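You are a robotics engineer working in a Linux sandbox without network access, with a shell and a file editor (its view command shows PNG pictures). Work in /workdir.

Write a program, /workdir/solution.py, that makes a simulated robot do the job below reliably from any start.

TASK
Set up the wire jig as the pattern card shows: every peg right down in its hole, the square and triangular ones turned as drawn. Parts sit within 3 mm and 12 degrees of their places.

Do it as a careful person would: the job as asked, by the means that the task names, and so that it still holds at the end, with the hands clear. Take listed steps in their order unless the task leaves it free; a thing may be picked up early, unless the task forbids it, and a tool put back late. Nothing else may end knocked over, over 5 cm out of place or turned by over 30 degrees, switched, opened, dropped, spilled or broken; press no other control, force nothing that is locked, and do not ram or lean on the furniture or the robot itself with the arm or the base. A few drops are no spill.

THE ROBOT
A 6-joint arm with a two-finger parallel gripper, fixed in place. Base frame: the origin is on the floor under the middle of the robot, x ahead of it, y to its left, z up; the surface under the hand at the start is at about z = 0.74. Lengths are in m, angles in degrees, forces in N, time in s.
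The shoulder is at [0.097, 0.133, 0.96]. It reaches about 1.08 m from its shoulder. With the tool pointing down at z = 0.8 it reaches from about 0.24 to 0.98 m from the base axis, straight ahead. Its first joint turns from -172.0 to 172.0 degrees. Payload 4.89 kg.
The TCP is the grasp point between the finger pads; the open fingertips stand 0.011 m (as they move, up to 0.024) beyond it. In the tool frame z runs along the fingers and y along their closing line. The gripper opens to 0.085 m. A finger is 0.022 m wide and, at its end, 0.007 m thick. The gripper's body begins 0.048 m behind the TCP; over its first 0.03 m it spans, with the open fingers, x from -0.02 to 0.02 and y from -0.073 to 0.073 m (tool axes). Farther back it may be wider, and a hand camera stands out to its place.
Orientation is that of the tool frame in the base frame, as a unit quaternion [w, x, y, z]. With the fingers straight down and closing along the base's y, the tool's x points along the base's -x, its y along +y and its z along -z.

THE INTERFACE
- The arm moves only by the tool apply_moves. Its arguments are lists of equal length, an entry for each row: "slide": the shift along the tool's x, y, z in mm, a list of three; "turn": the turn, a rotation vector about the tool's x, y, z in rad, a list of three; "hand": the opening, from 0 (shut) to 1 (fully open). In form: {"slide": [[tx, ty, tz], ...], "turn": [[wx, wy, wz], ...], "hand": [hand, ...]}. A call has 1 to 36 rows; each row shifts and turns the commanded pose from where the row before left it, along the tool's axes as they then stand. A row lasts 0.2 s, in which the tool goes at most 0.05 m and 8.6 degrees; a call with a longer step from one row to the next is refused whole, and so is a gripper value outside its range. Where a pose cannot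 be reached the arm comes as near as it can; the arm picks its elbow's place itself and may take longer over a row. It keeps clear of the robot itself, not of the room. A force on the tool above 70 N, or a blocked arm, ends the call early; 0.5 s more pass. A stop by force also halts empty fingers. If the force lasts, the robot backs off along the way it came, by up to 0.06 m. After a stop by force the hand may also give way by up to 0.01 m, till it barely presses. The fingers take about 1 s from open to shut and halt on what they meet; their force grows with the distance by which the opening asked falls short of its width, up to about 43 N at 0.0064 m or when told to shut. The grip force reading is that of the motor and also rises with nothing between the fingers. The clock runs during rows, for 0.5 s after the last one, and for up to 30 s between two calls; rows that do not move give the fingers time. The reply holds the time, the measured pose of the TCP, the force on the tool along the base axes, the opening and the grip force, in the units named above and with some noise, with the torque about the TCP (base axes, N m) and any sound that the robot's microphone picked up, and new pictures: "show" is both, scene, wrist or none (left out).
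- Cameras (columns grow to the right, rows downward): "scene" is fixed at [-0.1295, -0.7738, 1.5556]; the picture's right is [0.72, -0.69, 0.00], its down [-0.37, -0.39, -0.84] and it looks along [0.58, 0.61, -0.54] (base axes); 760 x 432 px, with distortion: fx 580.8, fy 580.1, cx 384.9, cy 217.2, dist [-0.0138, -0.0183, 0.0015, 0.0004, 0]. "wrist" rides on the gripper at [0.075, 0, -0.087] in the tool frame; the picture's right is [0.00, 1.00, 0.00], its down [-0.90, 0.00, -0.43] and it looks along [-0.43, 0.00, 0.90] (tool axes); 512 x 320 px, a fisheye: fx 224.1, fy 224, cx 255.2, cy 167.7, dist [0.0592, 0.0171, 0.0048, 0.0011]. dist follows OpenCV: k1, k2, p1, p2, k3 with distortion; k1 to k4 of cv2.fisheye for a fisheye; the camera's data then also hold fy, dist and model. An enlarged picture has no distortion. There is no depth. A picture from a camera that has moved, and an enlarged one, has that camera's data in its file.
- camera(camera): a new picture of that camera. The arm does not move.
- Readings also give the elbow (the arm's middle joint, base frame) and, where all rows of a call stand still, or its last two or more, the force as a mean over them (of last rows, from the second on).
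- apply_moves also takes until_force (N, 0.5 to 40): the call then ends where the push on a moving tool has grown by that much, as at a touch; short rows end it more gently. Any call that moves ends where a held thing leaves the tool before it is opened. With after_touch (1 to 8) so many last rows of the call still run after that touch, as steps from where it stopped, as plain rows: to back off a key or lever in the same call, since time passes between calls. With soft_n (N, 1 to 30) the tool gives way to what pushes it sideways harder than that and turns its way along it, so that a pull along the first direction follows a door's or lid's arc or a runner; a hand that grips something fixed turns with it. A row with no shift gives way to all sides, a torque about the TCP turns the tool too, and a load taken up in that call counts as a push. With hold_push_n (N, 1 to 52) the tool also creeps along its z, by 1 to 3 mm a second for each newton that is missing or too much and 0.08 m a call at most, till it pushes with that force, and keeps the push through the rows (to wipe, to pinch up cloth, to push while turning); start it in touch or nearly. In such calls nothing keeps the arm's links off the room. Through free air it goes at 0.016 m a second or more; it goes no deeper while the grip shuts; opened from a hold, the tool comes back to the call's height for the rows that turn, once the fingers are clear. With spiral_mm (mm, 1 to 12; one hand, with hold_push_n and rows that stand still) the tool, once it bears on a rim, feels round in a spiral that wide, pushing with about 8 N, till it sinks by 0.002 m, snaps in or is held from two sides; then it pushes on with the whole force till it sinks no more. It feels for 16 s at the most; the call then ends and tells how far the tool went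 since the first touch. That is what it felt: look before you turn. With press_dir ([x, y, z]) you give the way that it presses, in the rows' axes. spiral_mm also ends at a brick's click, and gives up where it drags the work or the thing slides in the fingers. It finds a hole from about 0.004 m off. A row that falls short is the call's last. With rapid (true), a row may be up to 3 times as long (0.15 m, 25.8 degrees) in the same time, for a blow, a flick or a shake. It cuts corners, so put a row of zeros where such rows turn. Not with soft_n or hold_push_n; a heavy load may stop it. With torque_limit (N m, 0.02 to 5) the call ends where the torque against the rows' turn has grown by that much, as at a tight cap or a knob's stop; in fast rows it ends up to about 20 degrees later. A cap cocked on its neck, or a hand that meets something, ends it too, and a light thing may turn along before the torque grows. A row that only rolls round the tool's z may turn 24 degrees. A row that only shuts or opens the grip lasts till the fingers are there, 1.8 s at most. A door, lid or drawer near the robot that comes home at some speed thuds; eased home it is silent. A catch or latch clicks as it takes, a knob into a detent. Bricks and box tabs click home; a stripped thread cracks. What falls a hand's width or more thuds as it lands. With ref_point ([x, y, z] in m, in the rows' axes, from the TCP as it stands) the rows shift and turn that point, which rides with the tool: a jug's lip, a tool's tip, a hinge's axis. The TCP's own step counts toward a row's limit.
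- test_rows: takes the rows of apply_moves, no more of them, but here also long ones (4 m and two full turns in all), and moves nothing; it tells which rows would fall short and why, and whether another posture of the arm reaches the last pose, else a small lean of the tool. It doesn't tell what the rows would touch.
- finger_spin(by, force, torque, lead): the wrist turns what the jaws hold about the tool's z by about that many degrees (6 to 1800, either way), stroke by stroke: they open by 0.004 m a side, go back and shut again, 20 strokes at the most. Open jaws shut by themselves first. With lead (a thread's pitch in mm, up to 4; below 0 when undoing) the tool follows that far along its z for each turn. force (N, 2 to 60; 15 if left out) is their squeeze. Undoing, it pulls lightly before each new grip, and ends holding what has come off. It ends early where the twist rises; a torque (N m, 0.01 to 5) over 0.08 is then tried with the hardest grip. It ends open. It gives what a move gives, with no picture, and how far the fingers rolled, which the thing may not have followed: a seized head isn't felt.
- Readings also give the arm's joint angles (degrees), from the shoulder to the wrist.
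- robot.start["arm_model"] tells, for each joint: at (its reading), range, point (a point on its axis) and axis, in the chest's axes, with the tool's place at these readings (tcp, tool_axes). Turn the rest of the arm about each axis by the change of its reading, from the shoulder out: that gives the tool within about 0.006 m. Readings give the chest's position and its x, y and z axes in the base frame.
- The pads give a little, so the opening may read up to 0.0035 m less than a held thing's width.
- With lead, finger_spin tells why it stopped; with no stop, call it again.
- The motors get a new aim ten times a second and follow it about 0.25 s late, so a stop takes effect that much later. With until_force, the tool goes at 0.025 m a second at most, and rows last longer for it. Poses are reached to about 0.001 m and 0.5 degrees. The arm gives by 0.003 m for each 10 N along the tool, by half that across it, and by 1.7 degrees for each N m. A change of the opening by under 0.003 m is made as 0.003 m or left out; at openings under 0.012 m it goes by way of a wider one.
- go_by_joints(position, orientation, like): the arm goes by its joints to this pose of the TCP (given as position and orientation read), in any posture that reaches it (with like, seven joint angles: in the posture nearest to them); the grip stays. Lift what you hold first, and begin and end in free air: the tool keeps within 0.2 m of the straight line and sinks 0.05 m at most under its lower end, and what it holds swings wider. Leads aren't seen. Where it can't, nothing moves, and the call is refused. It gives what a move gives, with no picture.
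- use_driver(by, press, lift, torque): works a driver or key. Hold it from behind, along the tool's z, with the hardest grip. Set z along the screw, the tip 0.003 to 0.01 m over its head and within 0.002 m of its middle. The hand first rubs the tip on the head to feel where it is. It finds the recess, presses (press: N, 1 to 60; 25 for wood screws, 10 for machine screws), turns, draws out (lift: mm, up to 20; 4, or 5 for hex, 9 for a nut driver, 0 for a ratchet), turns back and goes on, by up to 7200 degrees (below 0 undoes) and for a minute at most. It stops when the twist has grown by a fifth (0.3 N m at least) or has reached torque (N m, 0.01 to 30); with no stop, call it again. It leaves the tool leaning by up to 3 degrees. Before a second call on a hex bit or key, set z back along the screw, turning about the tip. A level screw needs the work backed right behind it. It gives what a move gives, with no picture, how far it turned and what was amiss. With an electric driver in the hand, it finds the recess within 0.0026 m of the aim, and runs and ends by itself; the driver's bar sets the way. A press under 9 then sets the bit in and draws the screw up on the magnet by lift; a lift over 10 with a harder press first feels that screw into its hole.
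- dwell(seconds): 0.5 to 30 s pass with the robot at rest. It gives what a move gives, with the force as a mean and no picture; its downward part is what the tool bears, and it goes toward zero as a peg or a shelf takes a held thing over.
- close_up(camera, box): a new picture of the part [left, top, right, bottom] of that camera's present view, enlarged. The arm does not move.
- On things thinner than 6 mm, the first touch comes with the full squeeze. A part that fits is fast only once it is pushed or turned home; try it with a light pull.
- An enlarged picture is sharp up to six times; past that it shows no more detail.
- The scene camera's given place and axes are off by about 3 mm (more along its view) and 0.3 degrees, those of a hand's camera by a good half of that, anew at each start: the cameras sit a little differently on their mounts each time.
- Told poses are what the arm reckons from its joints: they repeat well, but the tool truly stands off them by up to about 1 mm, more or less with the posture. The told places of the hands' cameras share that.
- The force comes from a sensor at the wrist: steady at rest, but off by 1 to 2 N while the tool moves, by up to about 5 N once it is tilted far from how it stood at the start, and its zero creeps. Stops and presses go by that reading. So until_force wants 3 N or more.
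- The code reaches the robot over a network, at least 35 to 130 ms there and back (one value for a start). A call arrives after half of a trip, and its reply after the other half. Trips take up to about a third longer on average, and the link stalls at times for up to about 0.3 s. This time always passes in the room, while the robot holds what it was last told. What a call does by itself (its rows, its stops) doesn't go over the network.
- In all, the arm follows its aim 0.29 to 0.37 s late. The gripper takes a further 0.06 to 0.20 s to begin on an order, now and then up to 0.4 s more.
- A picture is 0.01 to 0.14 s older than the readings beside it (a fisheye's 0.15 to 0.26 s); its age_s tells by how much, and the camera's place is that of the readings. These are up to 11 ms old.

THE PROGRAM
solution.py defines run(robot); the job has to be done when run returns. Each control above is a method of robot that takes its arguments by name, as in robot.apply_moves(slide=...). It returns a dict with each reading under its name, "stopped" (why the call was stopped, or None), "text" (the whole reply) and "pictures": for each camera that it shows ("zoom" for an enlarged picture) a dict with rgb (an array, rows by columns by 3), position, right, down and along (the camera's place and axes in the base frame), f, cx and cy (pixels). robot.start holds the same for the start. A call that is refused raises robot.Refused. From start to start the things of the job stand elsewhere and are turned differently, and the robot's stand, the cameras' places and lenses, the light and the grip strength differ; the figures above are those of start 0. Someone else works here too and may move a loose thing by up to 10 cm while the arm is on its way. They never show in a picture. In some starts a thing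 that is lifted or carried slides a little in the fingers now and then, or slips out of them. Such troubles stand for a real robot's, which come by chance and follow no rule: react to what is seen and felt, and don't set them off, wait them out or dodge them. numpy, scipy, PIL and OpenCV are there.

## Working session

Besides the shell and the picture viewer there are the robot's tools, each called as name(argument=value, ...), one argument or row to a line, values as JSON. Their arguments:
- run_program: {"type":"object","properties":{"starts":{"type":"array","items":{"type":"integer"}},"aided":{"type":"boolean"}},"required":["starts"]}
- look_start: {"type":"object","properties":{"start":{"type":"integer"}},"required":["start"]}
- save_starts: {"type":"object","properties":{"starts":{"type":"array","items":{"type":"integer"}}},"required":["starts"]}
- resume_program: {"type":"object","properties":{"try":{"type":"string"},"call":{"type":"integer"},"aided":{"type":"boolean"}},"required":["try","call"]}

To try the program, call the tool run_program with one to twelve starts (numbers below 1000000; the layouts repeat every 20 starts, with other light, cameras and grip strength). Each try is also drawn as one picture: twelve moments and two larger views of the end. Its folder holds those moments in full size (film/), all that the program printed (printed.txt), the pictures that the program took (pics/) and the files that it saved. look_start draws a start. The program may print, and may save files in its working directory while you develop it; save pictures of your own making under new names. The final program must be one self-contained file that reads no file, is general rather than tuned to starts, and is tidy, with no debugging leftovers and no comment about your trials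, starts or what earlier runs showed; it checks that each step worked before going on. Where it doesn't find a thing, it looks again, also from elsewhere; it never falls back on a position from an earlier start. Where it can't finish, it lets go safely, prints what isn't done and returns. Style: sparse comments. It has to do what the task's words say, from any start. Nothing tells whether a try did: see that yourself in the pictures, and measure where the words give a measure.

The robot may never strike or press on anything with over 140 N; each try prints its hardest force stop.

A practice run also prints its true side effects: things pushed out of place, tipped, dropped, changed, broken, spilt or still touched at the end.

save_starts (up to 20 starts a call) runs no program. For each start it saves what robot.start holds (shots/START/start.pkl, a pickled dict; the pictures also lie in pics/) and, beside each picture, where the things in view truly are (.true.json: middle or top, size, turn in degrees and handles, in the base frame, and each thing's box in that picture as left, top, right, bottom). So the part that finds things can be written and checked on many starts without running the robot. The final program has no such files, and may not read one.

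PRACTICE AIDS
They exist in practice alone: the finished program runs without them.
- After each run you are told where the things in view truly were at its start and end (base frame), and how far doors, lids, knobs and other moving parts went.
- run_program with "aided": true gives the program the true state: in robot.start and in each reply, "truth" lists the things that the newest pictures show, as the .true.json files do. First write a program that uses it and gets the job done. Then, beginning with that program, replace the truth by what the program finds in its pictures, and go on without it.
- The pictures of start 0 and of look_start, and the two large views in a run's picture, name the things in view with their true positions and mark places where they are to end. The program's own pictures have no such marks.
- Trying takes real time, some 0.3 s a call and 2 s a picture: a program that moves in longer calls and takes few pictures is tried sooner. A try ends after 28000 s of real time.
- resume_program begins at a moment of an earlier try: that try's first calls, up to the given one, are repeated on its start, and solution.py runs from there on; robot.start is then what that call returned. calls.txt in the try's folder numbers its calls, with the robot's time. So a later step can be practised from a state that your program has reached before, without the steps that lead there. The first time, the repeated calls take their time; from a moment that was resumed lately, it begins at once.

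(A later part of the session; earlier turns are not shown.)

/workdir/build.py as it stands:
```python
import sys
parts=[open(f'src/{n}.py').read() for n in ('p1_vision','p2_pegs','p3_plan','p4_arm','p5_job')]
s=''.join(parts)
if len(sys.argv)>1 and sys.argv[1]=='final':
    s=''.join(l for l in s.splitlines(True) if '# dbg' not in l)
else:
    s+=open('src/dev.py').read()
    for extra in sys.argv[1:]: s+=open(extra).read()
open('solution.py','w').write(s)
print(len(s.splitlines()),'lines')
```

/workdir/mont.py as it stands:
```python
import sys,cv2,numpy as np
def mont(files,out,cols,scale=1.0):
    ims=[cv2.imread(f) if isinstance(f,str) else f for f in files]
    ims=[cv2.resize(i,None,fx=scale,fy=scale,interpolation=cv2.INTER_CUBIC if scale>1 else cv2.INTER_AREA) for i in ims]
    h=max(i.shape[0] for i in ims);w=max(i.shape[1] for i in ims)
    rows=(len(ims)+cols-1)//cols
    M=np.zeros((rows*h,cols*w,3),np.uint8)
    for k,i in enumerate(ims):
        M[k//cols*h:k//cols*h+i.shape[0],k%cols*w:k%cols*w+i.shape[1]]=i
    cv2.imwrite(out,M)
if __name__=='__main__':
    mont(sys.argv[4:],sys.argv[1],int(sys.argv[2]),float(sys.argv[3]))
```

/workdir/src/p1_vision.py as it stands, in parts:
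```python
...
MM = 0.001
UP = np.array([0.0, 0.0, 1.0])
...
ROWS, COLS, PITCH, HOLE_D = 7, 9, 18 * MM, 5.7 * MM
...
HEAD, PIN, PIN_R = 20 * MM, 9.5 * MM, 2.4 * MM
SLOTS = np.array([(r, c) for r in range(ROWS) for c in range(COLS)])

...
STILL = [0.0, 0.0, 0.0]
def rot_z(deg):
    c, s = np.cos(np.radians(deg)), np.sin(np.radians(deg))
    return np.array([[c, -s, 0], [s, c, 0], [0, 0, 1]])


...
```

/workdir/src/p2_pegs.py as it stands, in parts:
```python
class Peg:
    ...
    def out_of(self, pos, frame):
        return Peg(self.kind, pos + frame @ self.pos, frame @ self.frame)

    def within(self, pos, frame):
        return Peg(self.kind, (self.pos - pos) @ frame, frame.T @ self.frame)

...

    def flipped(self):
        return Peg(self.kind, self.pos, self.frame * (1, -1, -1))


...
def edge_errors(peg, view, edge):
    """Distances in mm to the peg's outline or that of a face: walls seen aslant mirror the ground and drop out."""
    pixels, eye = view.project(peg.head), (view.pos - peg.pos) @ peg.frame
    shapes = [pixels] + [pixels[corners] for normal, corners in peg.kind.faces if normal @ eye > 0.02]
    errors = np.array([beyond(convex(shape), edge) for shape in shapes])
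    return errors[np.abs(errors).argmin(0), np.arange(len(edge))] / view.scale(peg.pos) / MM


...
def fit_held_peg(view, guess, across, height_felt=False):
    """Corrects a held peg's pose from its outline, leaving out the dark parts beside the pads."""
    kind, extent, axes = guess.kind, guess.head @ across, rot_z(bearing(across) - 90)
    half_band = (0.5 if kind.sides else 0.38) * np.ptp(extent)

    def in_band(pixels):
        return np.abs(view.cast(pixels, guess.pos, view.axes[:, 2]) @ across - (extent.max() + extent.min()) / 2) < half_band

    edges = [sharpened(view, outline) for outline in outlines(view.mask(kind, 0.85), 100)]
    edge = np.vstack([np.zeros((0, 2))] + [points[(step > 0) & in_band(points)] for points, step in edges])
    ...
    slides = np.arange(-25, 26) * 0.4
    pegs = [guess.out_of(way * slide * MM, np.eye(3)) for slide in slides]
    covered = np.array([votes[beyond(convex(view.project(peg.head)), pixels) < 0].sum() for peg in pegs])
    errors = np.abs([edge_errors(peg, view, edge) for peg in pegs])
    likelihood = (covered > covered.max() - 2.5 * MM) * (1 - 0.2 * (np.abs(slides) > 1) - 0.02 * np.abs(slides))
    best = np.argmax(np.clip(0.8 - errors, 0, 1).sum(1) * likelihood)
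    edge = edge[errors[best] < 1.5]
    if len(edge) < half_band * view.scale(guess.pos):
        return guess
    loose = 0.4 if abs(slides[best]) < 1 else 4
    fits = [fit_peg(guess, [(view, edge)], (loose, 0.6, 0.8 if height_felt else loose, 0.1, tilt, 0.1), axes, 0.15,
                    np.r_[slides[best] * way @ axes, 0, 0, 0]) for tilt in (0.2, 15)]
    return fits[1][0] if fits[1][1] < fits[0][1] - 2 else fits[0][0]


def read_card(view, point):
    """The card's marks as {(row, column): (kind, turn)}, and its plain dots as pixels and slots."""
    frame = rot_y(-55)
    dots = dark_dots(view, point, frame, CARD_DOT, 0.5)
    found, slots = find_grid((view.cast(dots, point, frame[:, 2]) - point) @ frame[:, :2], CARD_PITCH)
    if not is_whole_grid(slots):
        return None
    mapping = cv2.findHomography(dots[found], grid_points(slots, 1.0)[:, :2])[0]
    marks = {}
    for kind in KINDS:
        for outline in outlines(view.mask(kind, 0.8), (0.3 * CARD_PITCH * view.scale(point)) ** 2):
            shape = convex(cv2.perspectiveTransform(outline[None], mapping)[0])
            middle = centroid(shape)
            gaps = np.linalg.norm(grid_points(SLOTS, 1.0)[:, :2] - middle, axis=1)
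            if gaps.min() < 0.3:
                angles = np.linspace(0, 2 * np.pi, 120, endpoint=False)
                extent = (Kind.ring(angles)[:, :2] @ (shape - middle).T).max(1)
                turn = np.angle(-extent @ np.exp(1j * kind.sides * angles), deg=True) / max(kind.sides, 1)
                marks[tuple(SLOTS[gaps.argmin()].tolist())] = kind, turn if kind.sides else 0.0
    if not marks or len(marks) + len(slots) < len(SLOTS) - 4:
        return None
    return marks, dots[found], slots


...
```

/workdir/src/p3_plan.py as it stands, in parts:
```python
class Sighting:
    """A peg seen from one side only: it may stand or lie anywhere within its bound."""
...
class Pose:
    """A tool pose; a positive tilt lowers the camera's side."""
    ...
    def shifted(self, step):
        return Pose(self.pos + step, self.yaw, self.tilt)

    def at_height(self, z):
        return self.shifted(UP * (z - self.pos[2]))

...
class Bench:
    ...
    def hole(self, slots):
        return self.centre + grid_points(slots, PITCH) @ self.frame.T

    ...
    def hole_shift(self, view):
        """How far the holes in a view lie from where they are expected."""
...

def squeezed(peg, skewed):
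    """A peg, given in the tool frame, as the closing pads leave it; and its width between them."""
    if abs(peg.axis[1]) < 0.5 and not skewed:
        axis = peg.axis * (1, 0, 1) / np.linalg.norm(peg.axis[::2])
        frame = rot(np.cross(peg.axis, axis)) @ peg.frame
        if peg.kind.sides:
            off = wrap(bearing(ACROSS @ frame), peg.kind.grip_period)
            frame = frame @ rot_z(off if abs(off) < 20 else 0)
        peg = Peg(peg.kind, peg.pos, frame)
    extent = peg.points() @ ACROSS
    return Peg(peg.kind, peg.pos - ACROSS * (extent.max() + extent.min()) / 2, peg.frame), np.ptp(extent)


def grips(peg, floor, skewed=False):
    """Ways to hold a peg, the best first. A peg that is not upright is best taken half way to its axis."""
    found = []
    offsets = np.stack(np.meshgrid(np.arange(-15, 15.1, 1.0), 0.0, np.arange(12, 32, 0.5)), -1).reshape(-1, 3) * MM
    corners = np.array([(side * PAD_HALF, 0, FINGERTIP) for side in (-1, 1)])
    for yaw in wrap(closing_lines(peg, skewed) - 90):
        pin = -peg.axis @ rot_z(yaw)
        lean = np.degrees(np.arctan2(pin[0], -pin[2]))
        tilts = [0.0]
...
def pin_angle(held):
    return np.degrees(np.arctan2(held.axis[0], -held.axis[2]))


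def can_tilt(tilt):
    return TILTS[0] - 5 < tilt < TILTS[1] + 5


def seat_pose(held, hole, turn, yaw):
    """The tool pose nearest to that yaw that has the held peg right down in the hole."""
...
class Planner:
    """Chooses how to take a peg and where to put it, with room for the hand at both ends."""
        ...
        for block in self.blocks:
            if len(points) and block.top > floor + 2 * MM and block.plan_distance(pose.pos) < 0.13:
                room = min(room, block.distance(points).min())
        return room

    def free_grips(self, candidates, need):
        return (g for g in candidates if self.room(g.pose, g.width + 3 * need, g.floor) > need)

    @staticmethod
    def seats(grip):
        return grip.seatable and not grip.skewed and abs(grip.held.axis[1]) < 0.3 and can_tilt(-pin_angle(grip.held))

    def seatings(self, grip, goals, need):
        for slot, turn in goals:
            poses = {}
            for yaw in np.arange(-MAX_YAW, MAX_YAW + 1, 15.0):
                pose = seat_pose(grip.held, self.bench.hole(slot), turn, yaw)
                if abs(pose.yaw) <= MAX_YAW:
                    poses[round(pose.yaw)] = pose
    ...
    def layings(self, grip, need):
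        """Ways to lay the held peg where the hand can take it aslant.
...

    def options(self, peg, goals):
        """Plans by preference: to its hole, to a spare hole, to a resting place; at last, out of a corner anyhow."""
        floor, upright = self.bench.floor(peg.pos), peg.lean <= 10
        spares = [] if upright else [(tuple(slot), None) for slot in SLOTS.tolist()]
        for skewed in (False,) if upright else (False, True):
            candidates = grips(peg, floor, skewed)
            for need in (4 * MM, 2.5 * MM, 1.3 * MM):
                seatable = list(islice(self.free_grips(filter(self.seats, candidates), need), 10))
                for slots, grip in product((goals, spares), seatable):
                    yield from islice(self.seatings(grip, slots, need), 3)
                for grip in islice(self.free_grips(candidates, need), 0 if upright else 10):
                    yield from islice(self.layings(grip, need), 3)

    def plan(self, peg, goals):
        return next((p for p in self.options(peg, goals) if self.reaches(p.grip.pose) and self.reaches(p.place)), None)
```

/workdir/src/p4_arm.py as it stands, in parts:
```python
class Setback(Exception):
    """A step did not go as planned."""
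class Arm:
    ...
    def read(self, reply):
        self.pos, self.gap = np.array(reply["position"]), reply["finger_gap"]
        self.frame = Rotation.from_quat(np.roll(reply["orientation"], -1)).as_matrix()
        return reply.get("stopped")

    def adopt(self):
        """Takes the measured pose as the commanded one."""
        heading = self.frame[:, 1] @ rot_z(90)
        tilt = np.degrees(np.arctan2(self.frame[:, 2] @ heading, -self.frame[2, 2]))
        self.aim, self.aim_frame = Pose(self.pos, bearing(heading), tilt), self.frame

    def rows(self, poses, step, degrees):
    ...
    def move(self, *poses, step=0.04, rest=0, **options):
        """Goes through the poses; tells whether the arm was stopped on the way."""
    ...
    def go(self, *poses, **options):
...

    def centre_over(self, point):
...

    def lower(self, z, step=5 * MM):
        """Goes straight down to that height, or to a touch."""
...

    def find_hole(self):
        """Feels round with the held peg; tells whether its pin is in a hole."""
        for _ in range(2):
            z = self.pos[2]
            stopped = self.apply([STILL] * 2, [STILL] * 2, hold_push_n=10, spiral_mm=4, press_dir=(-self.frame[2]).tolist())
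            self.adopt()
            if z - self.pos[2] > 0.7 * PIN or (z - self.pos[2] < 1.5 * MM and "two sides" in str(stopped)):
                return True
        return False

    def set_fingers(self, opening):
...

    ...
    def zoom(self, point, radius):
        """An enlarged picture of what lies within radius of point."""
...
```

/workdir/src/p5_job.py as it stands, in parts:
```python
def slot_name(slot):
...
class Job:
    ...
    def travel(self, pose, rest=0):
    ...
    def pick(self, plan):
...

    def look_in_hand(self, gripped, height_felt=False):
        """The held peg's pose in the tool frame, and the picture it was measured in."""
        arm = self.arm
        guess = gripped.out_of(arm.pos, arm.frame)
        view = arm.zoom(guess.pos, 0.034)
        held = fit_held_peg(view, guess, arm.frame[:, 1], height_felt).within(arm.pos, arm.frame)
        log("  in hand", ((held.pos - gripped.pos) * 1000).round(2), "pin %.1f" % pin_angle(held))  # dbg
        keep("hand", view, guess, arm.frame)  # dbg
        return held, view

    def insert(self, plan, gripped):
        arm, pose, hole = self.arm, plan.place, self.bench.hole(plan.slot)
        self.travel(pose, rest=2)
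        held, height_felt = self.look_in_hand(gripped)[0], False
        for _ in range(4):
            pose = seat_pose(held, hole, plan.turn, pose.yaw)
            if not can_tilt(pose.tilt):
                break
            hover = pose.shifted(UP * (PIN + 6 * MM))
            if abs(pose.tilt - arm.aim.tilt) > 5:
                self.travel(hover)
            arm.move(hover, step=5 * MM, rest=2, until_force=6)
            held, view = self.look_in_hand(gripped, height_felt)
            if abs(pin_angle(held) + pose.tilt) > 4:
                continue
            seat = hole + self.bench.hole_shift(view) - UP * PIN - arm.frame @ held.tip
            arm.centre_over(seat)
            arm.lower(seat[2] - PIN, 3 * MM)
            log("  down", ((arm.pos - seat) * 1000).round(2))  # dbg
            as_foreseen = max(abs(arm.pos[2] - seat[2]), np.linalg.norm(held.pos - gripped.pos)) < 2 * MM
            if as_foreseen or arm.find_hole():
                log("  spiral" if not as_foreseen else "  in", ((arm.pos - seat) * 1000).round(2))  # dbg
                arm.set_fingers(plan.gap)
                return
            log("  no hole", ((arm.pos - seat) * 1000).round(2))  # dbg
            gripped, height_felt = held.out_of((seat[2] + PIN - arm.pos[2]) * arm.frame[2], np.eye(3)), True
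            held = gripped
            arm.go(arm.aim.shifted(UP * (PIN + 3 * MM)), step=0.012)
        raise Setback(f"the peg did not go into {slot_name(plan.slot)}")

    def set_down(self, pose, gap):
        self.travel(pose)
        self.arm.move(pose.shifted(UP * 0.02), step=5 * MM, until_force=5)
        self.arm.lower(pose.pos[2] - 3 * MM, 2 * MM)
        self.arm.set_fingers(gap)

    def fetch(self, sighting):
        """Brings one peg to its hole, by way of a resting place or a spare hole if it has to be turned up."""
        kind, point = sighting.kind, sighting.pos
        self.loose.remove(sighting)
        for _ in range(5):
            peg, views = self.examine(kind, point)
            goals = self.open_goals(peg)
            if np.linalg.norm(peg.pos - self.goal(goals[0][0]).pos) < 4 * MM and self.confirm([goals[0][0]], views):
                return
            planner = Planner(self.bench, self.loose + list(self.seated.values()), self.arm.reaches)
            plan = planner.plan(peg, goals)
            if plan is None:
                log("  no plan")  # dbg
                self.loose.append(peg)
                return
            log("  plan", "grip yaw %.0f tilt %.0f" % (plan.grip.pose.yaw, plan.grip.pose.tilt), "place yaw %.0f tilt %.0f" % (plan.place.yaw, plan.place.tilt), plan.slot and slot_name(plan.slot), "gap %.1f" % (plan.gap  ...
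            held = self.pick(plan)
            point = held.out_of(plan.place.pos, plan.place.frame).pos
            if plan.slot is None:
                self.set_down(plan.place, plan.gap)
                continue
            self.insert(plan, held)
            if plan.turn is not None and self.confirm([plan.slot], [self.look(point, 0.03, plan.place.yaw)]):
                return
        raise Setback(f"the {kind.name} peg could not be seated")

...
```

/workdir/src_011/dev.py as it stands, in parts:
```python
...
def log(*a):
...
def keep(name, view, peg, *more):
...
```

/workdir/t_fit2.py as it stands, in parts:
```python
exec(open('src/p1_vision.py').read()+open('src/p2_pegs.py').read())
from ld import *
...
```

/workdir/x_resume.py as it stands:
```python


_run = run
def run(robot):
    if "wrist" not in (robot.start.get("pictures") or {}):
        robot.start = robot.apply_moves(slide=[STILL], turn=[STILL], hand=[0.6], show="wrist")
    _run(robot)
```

View /workdir/runs/013_start27/film.png

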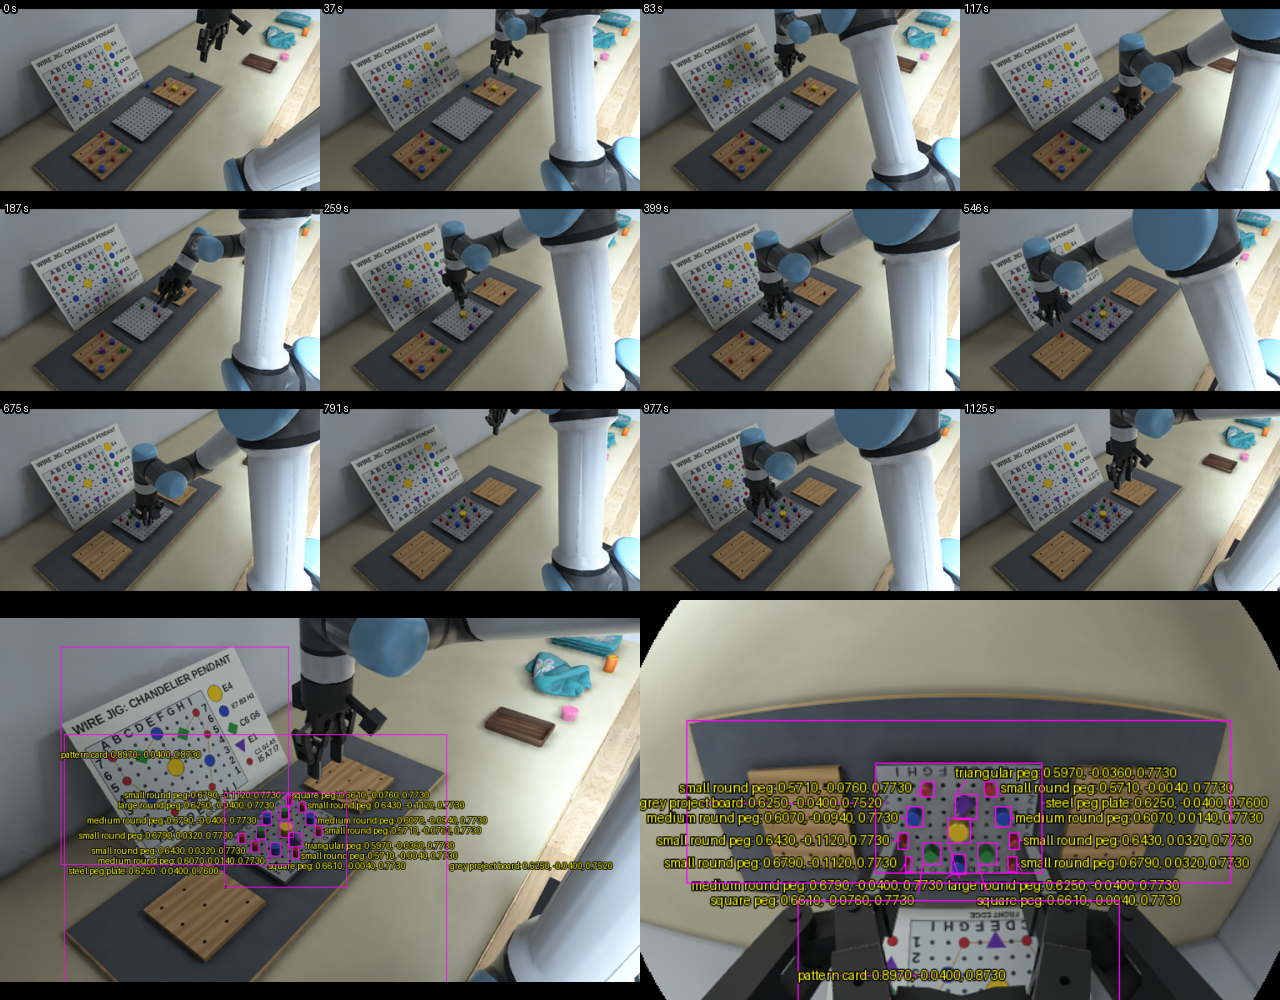

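```bash
cd /workdir && python3 - <<'EOF'
def sub(path, a, b):
    s=open(path).read(); assert s.count(a)==1,(path,a,s.count(a)); open(path,'w').write(s.replace(a,b))
P='src/p5_job.py'
sub(P,'''            planner = Planner(self.bench, self.loose + list(self.seated.values()), self.arm.reaches)
            plan = planner.plan(peg, goals)
            if plan is None:
                log("  no plan")  # dbg
                self.loose.append(peg)
                return
''','''            plan = self.plan(peg, goals)
            if plan is None:
                log("  no plan")  # dbg
                if self.make_room(peg, goals):
                    continue
                self.loose.append(peg)
                return
''')
sub(P,'''    def fetch(self, sighting):''','''    def plan(self, peg, goals, without=None, beside=None):
        others = [p for p in [*self.loose, *self.seated.values(), beside] if p not in (peg, without, None)]
        return Planner(self.bench, others, self.arm.reaches).plan(peg, goals)

    def make_room(self, peg, goals):
        """Moves a seated neighbour that keeps the hand from a peg to a spare hole far from it."""
        def distance(slot):
            return np.linalg.norm(self.bench.hole(slot) - peg.pos)

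        near = sorted((slot for slot in self.seated if distance(slot) < 0.05), key=distance)
        spares = [(slot, None) for slot in sorted(ALL_SLOTS, key=distance, reverse=True)]
        for slot in sorted(near, key=lambda slot: self.plan(peg, goals, without=self.seated[slot]) is None):
            plan = self.plan(self.seated[slot], spares, beside=peg)
            if plan is not None:
                log("  making room", slot_name(slot), "to", slot_name(plan.slot))  # dbg
                neighbour = self.seated.pop(slot)
                self.insert(plan, self.pick(plan))
                self.loose.append(Sighting(neighbour.kind, self.bench.hole(plan.slot) + UP * HEAD / 2))
                return True
        return False

    def fetch(self, sighting):''')
sub(P,'for _ in range(5):\n            peg, views','for _ in range(7):\n            peg, views')
sub('src/p1_vision.py','SLOTS = np.array([(r, c) for r in range(ROWS) for c in range(COLS)])','ALL_SLOTS = list(product(range(ROWS), range(COLS)))\nSLOTS = np.array(ALL_SLOTS)')
sub('src/p3_plan.py','[(tuple(slot), None) for slot in SLOTS.tolist()]','[(slot, None) for slot in ALL_SLOTS]')
sub('src/p2_pegs.py','marks[tuple(SLOTS[gaps.argmin()].tolist())]','marks[ALL_SLOTS[gaps.argmin()]]')
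EOF
python3 build.py x_resume.py
```

```text
1261 lines
```

resume_program(
  try="011_start27",
  call=646,
)

```text
start 27: the program ran to its end; ended at 1377 s after 317 calls; force stops 0; side effects: none; picture: runs/014_start27/film.png
truly, at the start (base frame, m): large round peg middle [0.625, -0.26, 0.769], turned -90.0 degrees; medium round peg middle [0.625, 0.13, 0.769], turned -90.0 degrees; medium round peg middle [0.744, -0.209, 0.767], turned 16.0 degrees; medium round peg middle [0.57, 0.23, 0.769], turned -90.0 degrees; square peg middle [0.57, 0.13, 0.769], turned -45.0 degrees; square peg middle [0.621, -0.406, 0.767], turned 75.0 degrees; triangular peg middle [0.622, 0.179, 0.769], turned -60.0 degrees; small round peg middle [0.582, -0.162, 0.758], turned -2.0 degrees; small round peg middle [0.68, 0.13, 0.769], turned -90.0 degrees; small round peg middle [0.57, -0.26, 0.769], turned -90.0 degrees; small round peg middle [0.57, 0.18, 0.769], turned -90.0 degrees; small round peg middle [0.68, -0.26, 0.769], turned -90.0 degrees; small round peg middle [0.625, 0.23, 0.769], turned -90.0 degrees; steel peg plate middle [0.625, -0.04, 0.76], turned -90.0 degrees; grey project board middle [0.625, -0.04, 0.752], turned -90.0 degrees
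truly, at the end (base frame, m): large round peg middle [0.625, -0.04, 0.773], turned -90.0 degrees; medium round peg middle [0.679, -0.04, 0.773], turned -90.0 degrees; medium round peg middle [0.607, -0.094, 0.773], turned 13.0 degrees; medium round peg middle [0.607, 0.014, 0.773], turned -89.0 degrees; square peg middle [0.661, -0.004, 0.773], turned 0.0 degrees; square peg middle [0.661, -0.076, 0.773], turned 90.0 degrees; triangular peg middle [0.568, -0.04, 0.773], turned -90.0 degrees; small round peg middle [0.571, -0.076, 0.773], turned 34.0 degrees; small round peg middle [0.571, -0.004, 0.773], turned -120.0 degrees; small round peg middle [0.643, -0.112, 0.773], turned -90.0 degrees; small round peg middle [0.679, 0.032, 0.773], turned -90.0 degrees; small round peg middle [0.679, -0.112, 0.773], turned -90.0 degrees; small round peg middle [0.643, 0.032, 0.773], turned -90.0 degrees; steel peg plate middle [0.625, -0.04, 0.76], turned -90.0 degrees; grey project board middle [0.625, -0.04, 0.752], turned -90.0 degrees; pattern card middle [0.897, -0.04, 0.873], turned -90.0 degrees
Setback: the peg has left the fingers
Setback: the peg has left the fingers
Done: all 13 pegs are in their holes.
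```

```bash
cd /workdir && grep -v "apply\|holes\|seated? [A-DF-I]\|seated? E[47]" runs/014_start27/log.txt | cut -c1-200 | tail -n +17 | head -120
```

```text
[21] peg triangular [593.6 -30.3 774.3] lean 89.9 pin -37 face -149.1 agree 0.97
[21]   no plan
[21]   making room E4 to I1
[21]   grip gap 26.0 of 26.0 [ 0.4  0.  19.8]
[22]   in hand [-0.29  0.1  -0.21] pin -0.2
[23]   in hand [-1.93  0.52  0.37] pin -0.2
[23]   down [ 0.82 -0.08 -0.48]
[23]   spiral [ 1.02 -0.38 -0.68]
[25] peg triangular [593.4 -30.4 774.5] lean 90.1 pin -38 face -20.8 agree 0.99
[25]   plan grip yaw 82 tilt 0 place yaw 0 tilt 0 None gap 42.5
[25]   floor felt at -2.4
[25]   grip gap 30.8 of 30.5 [-5.8  1.6 18.3]
[27] peg triangular [503.6 -29.3 759. ] lean 90.0 pin -136 face 31.8 agree 0.97
[27]   plan grip yaw -16 tilt 0 place yaw 0 tilt 0 None gap 42.5
[27]   floor felt at -2.3
[27]   grip gap 30.4 of 30.5 [-0.5  1.7 18.3]
[27] SETBACK the peg has left the fingers
[32] survey 10 [('la', 569, -113), ('sq', 660, -76), ('sq', 661, -3), ('sm', 570, -76), ('sm', 569, -3), ('sm', 642, -113), ('sm', 642, 33), ('sm', 678, 33), ('sm', 678, -113), ('tr', 504, -30)]
[34] peg large round [ 569.5 -111.6  778. ] lean 0.5 pin 5 face 0.9 agree 0.89
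[34]   plan grip yaw 60 tilt 0 place yaw 0 tilt 0 E4 gap 37.9
[34]   grip gap 26.0 of 25.9 [-0.1 -0.  19. ]
[35]   in hand [0.48 0.07 0.36] pin 0.1
[36]   in hand [0.31 0.19 0.28] pin 0.1
[36]   down [ 0.48 -0.24  0.53]
[36]   in [ 0.48 -0.24  0.53]
[39] peg square [659.8 -75.2 777.5] lean 0.2 pin -58 face 44.7 agree 0.89
[41] peg square [659.9  -3.4 778.4] lean 0.1 pin 21 face 44.6 agree 0.89
[43] peg small round [570.2 -75.7 777.7] lean 0.3 pin -34 face -10.0 agree 0.93
[45] peg small round [569.4  -3.2 778. ] lean 0.3 pin 27 face -9.4 agree 0.94
[47] peg small round [ 641.6 -111.1  777.9] lean 0.4 pin 11 face 0.0 agree 0.82
[49] peg small round [641.5  32.8 778.1] lean 0.3 pin 34 face 10.6 agree 0.91
[51] peg small round [677.5  32.8 778.4] lean 0.4 pin 31 face 1.7 agree 0.95
[53] peg small round [ 677.4 -111.4  778.6] lean 0.4 pin 12 face 0.5 agree 0.83
[55] peg triangular [503.  -30.5 758.7] lean 89.9 pin 164 face 1.9 agree 0.91
[55]   plan grip yaw 74 tilt 0 place yaw 0 tilt 0 None gap 41.5
[55]   floor felt at -2.2
[55]   grip gap 29.6 of 29.5 [ 0.2 -4.7 18.2]
[57] peg triangular [604.3 -95.1 793.8] lean 90.0 pin 90 face 7.3 agree 0.91
[57]   plan grip yaw -0 tilt 0 place yaw 0 tilt 0 None gap 41.5
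[57]   grip gap 29.6 of 29.5 [ 0.3 -4.7 18.2]
[59] peg triangular [606.4 -94.8 794.1] lean 90.0 pin 90 face -1.1 agree 0.92
[59]   plan grip yaw -90 tilt -50 place yaw 120 tilt 40 E1 gap 33.5
[59]   grip gap 22.8 of 21.5 [ 1.7 -0.  20.2]
[60]   in hand [-0.14  0.42 -0.11] pin -39.8
[61]   in hand [0.2  0.14 0.14] pin -39.8
[61]   down [ 0.34 -0.3   9.82]
[61]   spiral [-0.46  4.4   1.52]
[62]   seated? E1 [-0.   0.2  6.5] lean 0.1 turn -9.6 agree -0.16
[64] peg triangular [565.2 -27.8 774.1] lean 90.0 pin -74 face 173.5 agree 0.92
[64]   plan grip yaw 46 tilt 0 place yaw 0 tilt 0 None gap 42.5
[64]   floor felt at -2.3
[64]   grip gap 30.8 of 30.5 [-0.2  1.6 19.1]
[64] SETBACK the peg has left the fingers
[69] survey 1 [('tr', 564, -30)]
[71] peg triangular [563.6 -30.  774.3] lean 90.0 pin -135 face -38.3 agree 0.95
[71]   plan grip yaw -45 tilt 0 place yaw 0 tilt 0 None gap 37.0
[71]   floor felt at -1.7
[71]   grip gap 29.6 of 29.5 [ 5.9  4.7 19.2]
[73] peg triangular [605.7 -91.3 793.9] lean 90.0 pin -90 face -162.5 agree 0.92
[73]   plan grip yaw 0 tilt 0 place yaw 0 tilt 0 None gap 41.5
[73]   grip gap 29.2 of 29.5 [-0.1  4.7 18. ]
[75] peg triangular [605.2 -91.6 794.1] lean 90.0 pin -89 face -18.3 agree 0.94
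[75]   plan grip yaw 91 tilt -50 place yaw 120 tilt 40 E1 gap 33.5
[75]   grip gap 22.4 of 21.5 [ 2.5 -0.  20.3]
[76]   in hand [0.18 0.32 0.13] pin -40.3
[77]   in hand [0.13 0.27 0.08] pin -40.3
[77]   down [ 0.41 -0.26  1.23]
[77]   in [ 0.41 -0.26  1.23]
[78]   seated? E1 [-0.1  0.1  0. ] lean 0.2 turn 0.6 agree 0.73
[80]   seated? E1 [0.2 0.  0.1] lean 0.4 turn 0.2 agree 0.87
```

```bash
cd /workdir && grep -h "^\[6[012]\]" runs/014_start27/log.txt | cut -c1-300; grep -h "spiral_mm" runs/0{08,11,14}*/log.txt | sed 's/.*\] [0-9.e-]* //' | sort | uniq -c; python3 t7.py 014_start27:60 014_start27:61 014_start27:76 014_start27:77 014_start27:23
```

```text
[60]   in hand [-0.14  0.42 -0.11] pin -39.8
[60]    apply 10 {'until_force': 6} [575.4 -50.1 809.6] 0.0228 None
[61]   in hand [0.2  0.14 0.14] pin -39.8
[61]   holes 7 [-0.22 -0.06  0.08]
[61]    apply 1 {} [575.3 -50.  809.7] 0.0228 None
[61]    apply 1 {} [574.9 -49.2 809.9] 0.0228 None
[61]    apply 1 {} [574.9 -49.4 809.8] 0.0228 None
[61]    apply 9 {'until_force': 5} [575.4 -50.1 804.3] 0.0228 stopped in row 4: the force on the tool changed by as much as was asked; the commanded pose now lies on the row's line, as far along as the tool got
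[61]   down [ 0.34 -0.3   9.82]
[61]    apply 2 {'hold_push_n': 10, 'spiral_mm': 4, 'press_dir': [0.6416114900682123, 0.005500990178232135, 0.7670100618111261]} [574.6 -45.4 796. ] 0.0196 stopped in row 2: it sank and bears again, or is held from two sides; the commanded pose is now the measured one
[61]   spiral [-0.46  4.4   1.52]
[61]    apply 1 {} [574.6 -45.4 796. ] 0.0332 None
[61]    apply 4 {} [574.5 -45.5 847.1] 0.0332 None
[61]    apply 9 {} [561.  -24.3 847.9] 0.0332 None
[62]   holes 5 [-0.08 -0.33  0.02]
[62]   seated? E1 [-0.   0.2  6.5] lean 0.1 turn -9.6 agree -0.16
[62]    apply 18 {} [ 587.8 -119.7  847.7] 0.0332 None
      5 None
     44 stopped in row 2: it sank and bears again, or is held from two sides; the commanded pose is now the measured one
014_start27:60 [0. 0. 0.] 0.0
014_start27:61 [0. 0. 0.] 0.0
014_start27:76 [0. 0. 0.] 0.0
014_start27:77 [0. 0. 0.] 0.0
014_start27:23 [-8.03  0.58 -4.31] 0.0
```

View /workdir/v/a.png

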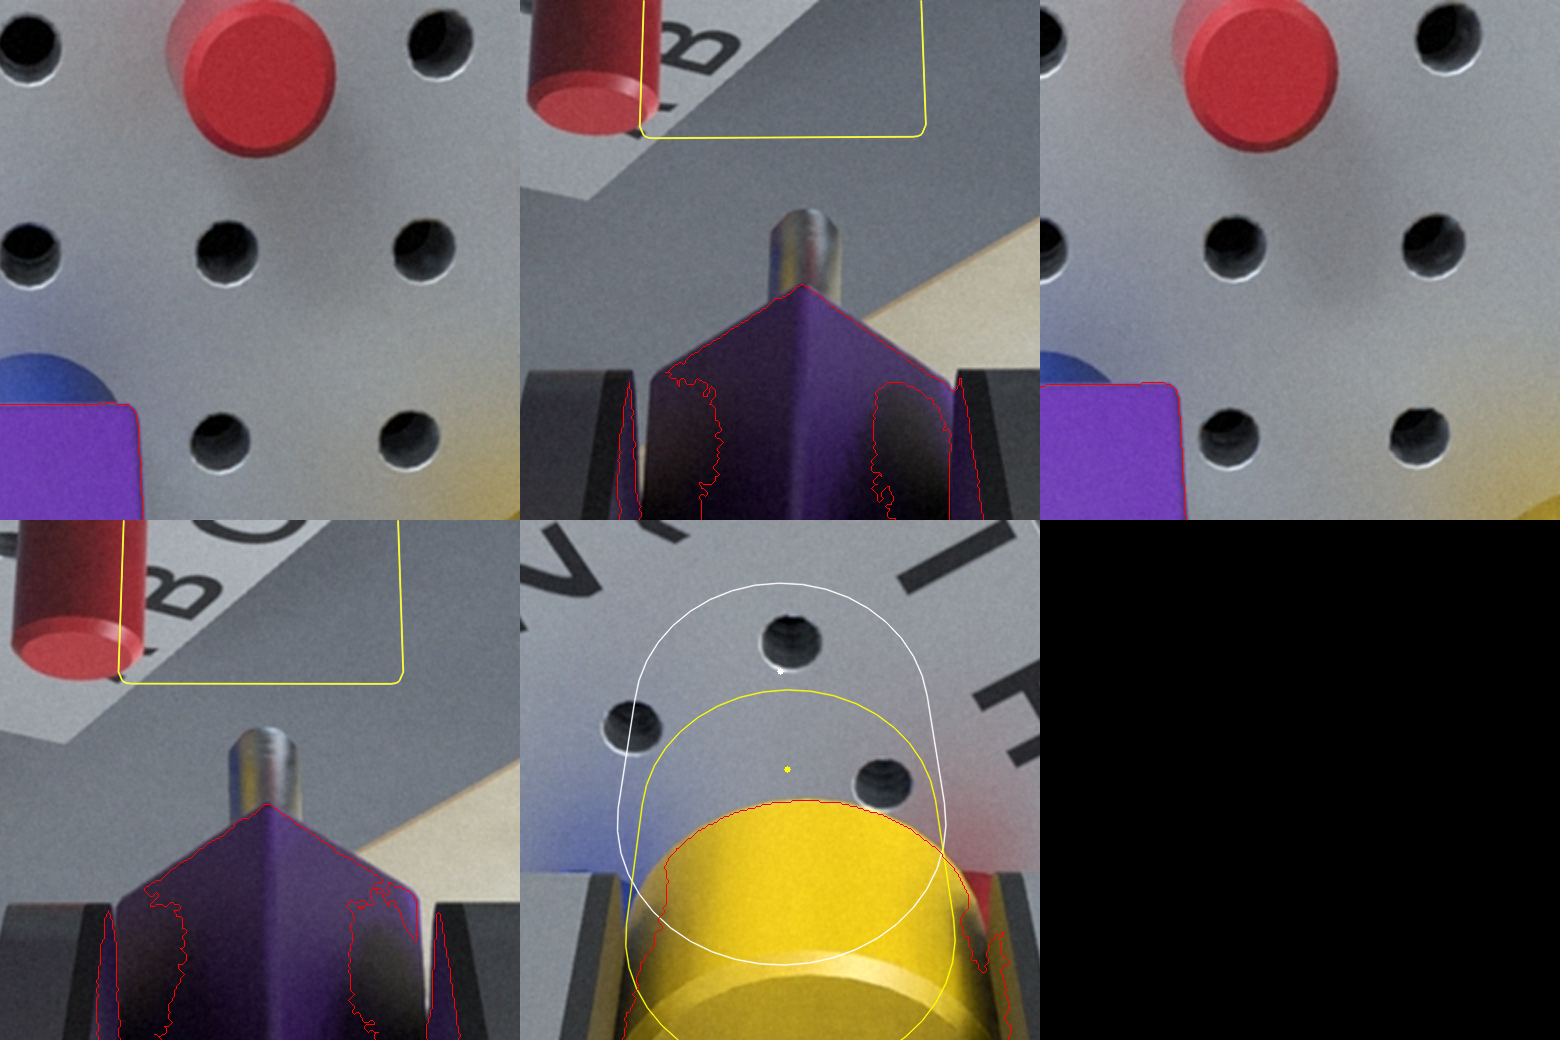

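```bash
cd /workdir && cat t7.py; cat rp.py | head -50
```

```text
from rp import *
import sys
ims=[]
for a in sys.argv[1:]:
    n,i=a.split(':'); r=Run(n)
    for e in kept(n):
        if e[0]=='hand' and e[1]==int(i):
            g=Peg(K[e[2][:2]],e[3],e[4]); F=e[5]; v=r.view(e[1]); h=fit_held_peg(v,g,F[:,1])
            print(a,((h.pos-g.pos)@F/MM).round(2),np.degrees(np.arccos(min(1,h.axis@g.axis))).round(1))
            im=draw(v,[g,h],None,None,z=2); maskim(v,g.kind,im,2)
            for p,c in ((g,(255,255,255)),(h,(0,255,255))): cv2.circle(im,(v.project(p.tip)*2).astype(int),3,c,-1)
            c=(v.project(g.pos)*2).astype(int); c=np.clip(c,260,len(im)-260)
            ims.append(im[c[1]-260:c[1]+260,c[0]-260:c[0]+260])
mont(ims,'v/a.png',3)
import json,glob,re,numpy as np,cv2
import solution
from solution import *
from mont import mont
solution.log=lambda *a:None
np.set_printoptions(suppress=True,linewidth=200)
K={k.name[:2]:k for k in KINDS}
class Run:
    def __init__(s,name):
        s.d='runs/'+name; s.files=sorted(glob.glob(s.d+'/pics/*zoom.png'),key=lambda f:int(f.split('/')[-1].split('_')[0]))
        s.log=open(s.d+'/log.txt').read()
        m=re.search(r'mount \[(.*?)\] rms \S+ \[(.*?)\]',s.log,re.S); x=np.array(m[1].split(),float)
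        s.mount=x[:6]*MM; s.bench=Bench(np.array(m[2].split(),float),x[9])
    def view(s,n,mount=None):
        f=s.files[n] if isinstance(n,int) else f'{s.d}/pics/{n}_zoom.png'
        p=json.load(open(f[:-3]+'json')); p['rgb']=cv2.imread(f)[...,::-1]
        return View(p,s.mount if mount is None else mount)
def draw(v,pegs=(),edge=None,crop=None,at=None,z=2):
    im=cv2.resize(v.rgb[...,::-1],None,fx=z,fy=z,interpolation=cv2.INTER_CUBIC)
    for g,c in zip(pegs,[(255,255,255),(0,255,255),(255,255,0)]):
        cv2.polylines(im,[((convex(v.project(g.head))*z+(z-1)/2)*16).astype(np.int32)],True,c,1,cv2.LINE_AA,4)
    if edge is not None:
        for q in (edge*z+(z-1)/2).round().astype(int): im[np.clip(q[1],0,len(im)-1),np.clip(q[0],0,len(im)-1)]=(0,255,0)
    if crop:
        c=np.clip((v.project(pegs[0].pos if at is None else at)*z).astype(int),crop,len(im)-crop); im=im[c[1]-crop:c[1]+crop,c[0]-crop:c[0]+crop]
    return im
import pickle
def kept(name):
    out=[]; f=open(f'runs/{name}/keep.pkl','rb')
    while True:
        try: out.append(pickle.load(f))
        except EOFError: return out
_i=Run.__init__
def _init(s,name):
    _i(s,name); m=re.search(r'\] yaw (\S+)',s.log)
    if m: s.bench=Bench(s.bench.centre,float(m[1]))
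Run.__init__=_init
def maskim(v,k,im,z):
    for o in outlines(v.mask(k),20): cv2.polylines(im,[(o*z+(z-1)/2).astype(np.int32)],True,(0,0,255),1)
    return im
```

```bash
cd /workdir && python3 - <<'EOF'
def sub(path, a, b):
    s=open(path).read(); assert s.count(a)==1,(path,a,s.count(a)); open(path,'w').write(s.replace(a,b))
P='src/p3_plan.py'
s=open(P).read()
i=s.index('    def options('); j=s.index('    def plan(')
s=s[:i]+'''    def options(self, peg, goals):
        """Plans by preference: to its hole, to a spare hole, to a resting place; at last, out of a corner anyhow."""
        floor, upright = self.bench.floor(peg.pos), peg.lean <= 10
        spares = [] if upright else [(slot, None) for slot in ALL_SLOTS]
        candidates = grips(peg, floor)
        if not upright and not any(self.free_grips(candidates, 1.3 * MM)):
            candidates = grips(peg, floor, skewed=True)
        for needs in ((4 * MM, 2.5 * MM), (1.3 * MM,)):
            for need in needs:
                seatable = list(islice(self.free_grips(filter(self.seats, candidates), need), 10))
                for slots, grip in product((goals, spares), seatable):
                    yield from islice(self.seatings(grip, slots, need), 3)
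            for need in () if upright else needs:
                for grip in islice(self.free_grips(candidates, need), 10):
                    yield from islice(self.layings(grip, need), 3)

'''+s[j:]
s=s.replace('''def grips(peg''','''def rolled(held, gap):
    """The ways a peg may be held at that gap: a triangle taken by two edges can roll onto a face."""
    if held.kind.sides != 3 or squeezed(held)[1] < gap + MM:
        return [held]
    return [squeezed(Peg(held.kind, held.pos, held.frame @ rot_z(turn)))[0] for turn in (-30, 30)]


def grips(peg''').replace('def squeezed(peg, skewed):','def squeezed(peg, skewed=False):')
open(P,'w').write(s)

P='src/p2_pegs.py'
sub(P,'''    """Corrects a held peg's pose from its outline, leaving out the dark parts beside the pads."""''','''    """A held peg's pose from its outline, leaving out the dark parts beside the pads; and how much of it fits."""''')
sub(P,'''        return guess
    loose''','''        return guess, 0
    loose''')
sub(P,'''    return fits[1][0] if fits[1][1] < fits[0][1] - 2 else fits[0][0]
''','''    peg = fits[int(fits[1][1] < fits[0][1] - 2)][0]
    return peg, np.sum(np.abs(edge_errors(peg, view, edge)) < 0.4)
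''')

P='src/p4_arm.py'
sub(P,'''            if z - self.pos[2] > 0.7 * PIN or (z - self.pos[2] < 1.5 * MM and "two sides" in str(stopped)):
''','''            if "two sides" in str(stopped) and not 1.5 * MM < z - self.pos[2] < 0.7 * PIN:
''')

P='src/p5_job.py'
s=open(P).read()
i=s.index('    def look_in_hand('); j=s.index('    def set_down(')
s=s[:i]+'''    def look_in_hand(self, gripped, height_felt=False):
        """The held peg's pose in the tool frame, and the picture it was measured in."""
        arm = self.arm
        guesses = [guess.out_of(arm.pos, arm.frame) for guess in rolled(gripped, arm.gap)]
        view = arm.zoom(guesses[0].pos, 0.034)
        fits = [fit_held_peg(view, guess, arm.frame[:, 1], height_felt) for guess in guesses]
        held = max(fits, key=lambda fit: fit[1])[0].within(arm.pos, arm.frame)
        log("  in hand", ((held.pos - gripped.pos) * 1000).round(2), "pin %.1f" % pin_angle(held), [int(f[1]) for f in fits])  # dbg
        keep("hand", view, guesses[0], arm.frame)  # dbg
        return held, view

    def insert(self, plan, gripped):
        """Lets go of the peg only once it is seen and felt to be right down in the hole."""
        arm, pose, hole = self.arm, plan.place, self.bench.hole(plan.slot)
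        self.travel(pose, rest=2)
        held, height_felt = self.look_in_hand(gripped)[0], False
        for _ in range(5):
            pose = seat_pose(held, hole, None, pose.yaw)
            if not can_tilt(pose.tilt):
                break
            hover = pose.shifted(UP * (PIN + 6 * MM))
            if abs(pose.tilt - arm.aim.tilt) > 5:
                self.travel(hover)
            arm.move(hover, step=5 * MM, rest=2, until_force=6)
            held, view = self.look_in_hand(gripped, height_felt)
            if abs(pin_angle(held) + pose.tilt) > 4:
                continue
            seat = hole + self.bench.hole_shift(view) - UP * PIN - arm.frame @ held.tip
            arm.centre_over(seat)
            arm.lower(seat[2] - PIN, 3 * MM)
            log("  down", ((arm.pos - seat) * 1000).round(2))  # dbg
            if abs(arm.pos[2] - seat[2]) < 2 * MM and held.is_near(gripped):
                return arm.set_fingers(plan.gap)
            found = arm.find_hole()
            log("  spiral", ((arm.pos - seat) * 1000).round(2), found)  # dbg
            gripped, height_felt = self.look_in_hand(held)[0], not found
            if found and gripped.is_near(held):
                return arm.set_fingers(plan.gap)
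            if height_felt:
                gripped = gripped.out_of((hole - arm.pos - arm.frame @ gripped.tip)[2] * arm.frame[2], np.eye(3))
            held = gripped
            arm.go(arm.aim.shifted(UP * (PIN + 3 * MM)), step=0.012)
        raise Setback(f"the peg did not go into {slot_name(plan.slot)}")

'''+s[j:]
open(P,'w').write(s)
sub('src/p2_pegs.py','''    def flipped(self):''','''    def is_near(self, other):
        return np.linalg.norm([self.pos - other.pos, self.tip - other.tip], axis=1).max() < 2 * MM

    def flipped(self):''')
sub('t7.py','h=fit_held_peg(v,g,F[:,1])','h=fit_held_peg(v,g,F[:,1])[0]')
sub('rp.py',"        s.log=open","        s.files=s.files[-s.count(s.d):] if s.count(s.d)<len(s.files)-3 else s.files\n        s.log=open")
sub('rp.py',"    def view(s","    @staticmethod\n    def count(d): return int(re.findall(r'^\\[(-?\\d+)\\]',open(d+'/log.txt').read(),re.M)[-1])+1\n    def view(s")
EOF
grep -n "fit_held_peg" *.py | grep -v solution; python3 build.py x_resume.py; python3 t7.py 014_start27:60 014_start27:61 014_start27:76 014_start27:77 014_start27:22 014_start27:23; tail -22 runs/011_start25/calls.txt | head -3;  grep -v "apply\|holes\|seated?" runs/011_start25/log.txt | cut -c1-170 | grep -n "triang\|SETB" | head
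```

```text
ev2.py:16:        g=Peg(K[e[2][:2]],e[3],e[4]); F=e[5]; h=fit_held_peg(r.view(e[1]),g,F[:,1])
t1.py:15:        v=r.view(n); g=Peg(K[kn[:2]],pos,fr); f=fit_held_peg(v,g,R[:,1])
t2.py:8:    f=fit_held_peg(v,g,R[:,1]); w=f.within(p,R)
t7.py:8:            g=Peg(K[e[2][:2]],e[3],e[4]); F=e[5]; v=r.view(e[1]); h=fit_held_peg(v,g,F[:,1])[0]
1279 lines
014_start27:60 [0. 0. 0.] 0.0
014_start27:61 [0. 0. 0.] 0.0
014_start27:76 [0. 0. 0.] 0.0
014_start27:77 [0. 0. 0.] 0.0
014_start27:22 [0. 0. 0.] 0.0
014_start27:23 [-8.03  0.58 -4.31] 0.0
584 839.1 s apply_moves
585 840.9 s apply_moves
586 845.7 s apply_moves
31:[28] peg triangular [625.6 180.2 773.3] lean 0.2 pin 6 face 30.0 agree 1.00
34:[28] SETBACK the peg has left the fingers
36:[35] peg triangular [559.8 -46.  774.2] lean 90.2 pin 70 face 89.8 agree 0.91
40:[35] SETBACK the peg has left the fingers
65:[57] SETBACK the peg has left the fingers
70:[64] SETBACK the peg has left the fingers
110:[101] peg triangular [561.1 -39.5 774.4] lean 89.9 pin 76 face 179.7 agree 0.75
114:[101] SETBACK the peg has left the fingers
116:[108] peg triangular [561.  -40.2 774.1] lean 90.1 pin 75 face 118.7 agree 0.91
120:[108] SETBACK the peg has left the fingers
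```

```bash
cd /workdir && ls runs/014_start27/pics | sort -n | awk 'NR<5'; ls runs/014_start27/pics | grep -c zoom.png; tail -2 runs/014_start27/log.txt | cut -c1-100; ls runs/014_start27/pics | sort -n | head -12; sed -n 28,42p <(grep -v "apply\|holes\|seated?" runs/011_start25/log.txt | cut -c1-170); grep -n "close_up" runs/011_start25/calls.txt | sed -n 28,32p
```

```text
703_zoom.json
703_zoom.png
704_wrist.json
704_wrist.png
82
[80]   seated? E1 [0.2 0.  0.1] lean 0.4 turn 0.2 agree 0.87
[80]    apply 5 {} [523.5 -40.4 996.4] 0.0332 None
703_zoom.json
703_zoom.png
704_wrist.json
704_wrist.png
706_zoom.json
706_zoom.png
708_zoom.json
708_zoom.png
710_zoom.json
710_zoom.png
712_zoom.json
712_zoom.png
[25]   in hand [-0.25  0.31 -0.13] pin 0.6
[25]   down [ 0.09 -0.02  9.52]
[25]   spiral [-0.01 -0.52  0.92]
[28] peg triangular [625.6 180.2 773.3] lean 0.2 pin 6 face 30.0 agree 1.00
[28]   plan grip yaw -60 tilt 0 place yaw 31 tilt 0 E1 gap 30.9
[28]   grip gap 19.6 of 18.9 [ 0.4  2.8 19. ]
[28] SETBACK the peg has left the fingers
[33] survey 10 [('tr', 560, -47), ('sq', 625, -310), ('sq', 570, 129), ('me', 570, 230), ('me', 626, 128), ('sm', 626, 230), ('sm', 569, -259), ('sm', 570, 179), ('sm', 6
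[35] peg triangular [559.8 -46.  774.2] lean 90.2 pin 70 face 89.8 agree 0.91
[35]   plan grip yaw -110 tilt -50 place yaw 1 tilt 40 E1 gap 33.5
[35]   floor felt at -1.2
[35]   grip gap 18.0 of 21.5 [-3.4  0.  25.1]
[35] SETBACK the peg has left the fingers
[40] survey 10 [('sq', 625, -310), ('sq', 570, 129), ('me', 570, 230), ('me', 626, 128), ('sm', 626, 230), ('sm', 569, -259), ('sm', 570, 179), ('sm', 680, -260), ('sm', 
[42] peg square [ 624.7 -309.4  774.6] lean 0.0 pin 5 face 0.3 agree 0.99
102:102 139.7 s close_up
104:104 141.4 s close_up
116:116 160.0 s close_up
118:118 162.0 s close_up
120:120 165.4 s close_up
```

```bash
cd /workdir && sed -i 's/if s.count(s.d)<len(s.files)-3 else s.files/if int(s.files[0].split("\/")[-1].split("_")[0])>20 else s.files/' rp.py && sed -i 's/h=fit_held_peg(r.view(e\[1\]),g,F\[:,1\])/h=fit_held_peg(r.view(e[1]),g,F[:,1])[0]/' ev2.py && python3 t7.py 014_start27:60 014_start27:61 014_start27:76 014_start27:77 014_start27:22 014_start27:23 && cat > x_drop.py <<'EOF'


RNG, LEFT = [None], [5]
_insert = Job.insert
def insert(self, plan, gripped):
    arm = self.arm
    if RNG[0] is None:
        RNG[0] = np.random.default_rng(int(arm.mount[0] * 1e9) % 10 ** 6)
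    g = RNG[0]
    if LEFT[0] and g.random() < (0.6 if gripped.kind.sides == 3 else 0.28):
        LEFT[0] -= 1
        share = g.uniform(0, 1)
        goal = plan.place.at_height(self.cruise)
        a = arm.aim
        mid = Pose(a.pos + (goal.pos - a.pos) * share, a.yaw + (goal.yaw - a.yaw) * share, a.tilt + (goal.tilt - a.tilt) * share)
        slides, turns, frame = arm.rows([mid], 0.03, 7.5)
        n = len(slides); slides += [slides[-1]] * 2; turns += [STILL] * 2
        arm.robot.apply_moves(slide=slides, turn=turns, hand=[0.0] * max(0, n - 2) + [0.5] * (n + 2 - max(0, n - 2)))
        arm.read(arm.robot.apply_moves(slide=[STILL], turn=[STILL], hand=[0.0]))
        arm.adopt(); arm.holding = None
        log("TEST DROP", gripped.kind.name, (arm.pos * 1000).round())
        raise Setback("practice drop")
    _insert(self, plan, gripped)
Job.insert = insert
EOF
python3 build.py x_drop.py
```

```text
014_start27:60 [-0.14  0.42 -0.1 ] 0.0
014_start27:61 [0.17 0.16 0.11] 0.0
014_start27:76 [0.17 0.34 0.13] 0.0
014_start27:77 [0.14 0.27 0.08] 0.0
014_start27:22 [-0.29  0.1  -0.21] 0.0
014_start27:23 [-1.91  0.53  0.35] 0.0
1296 lines
```

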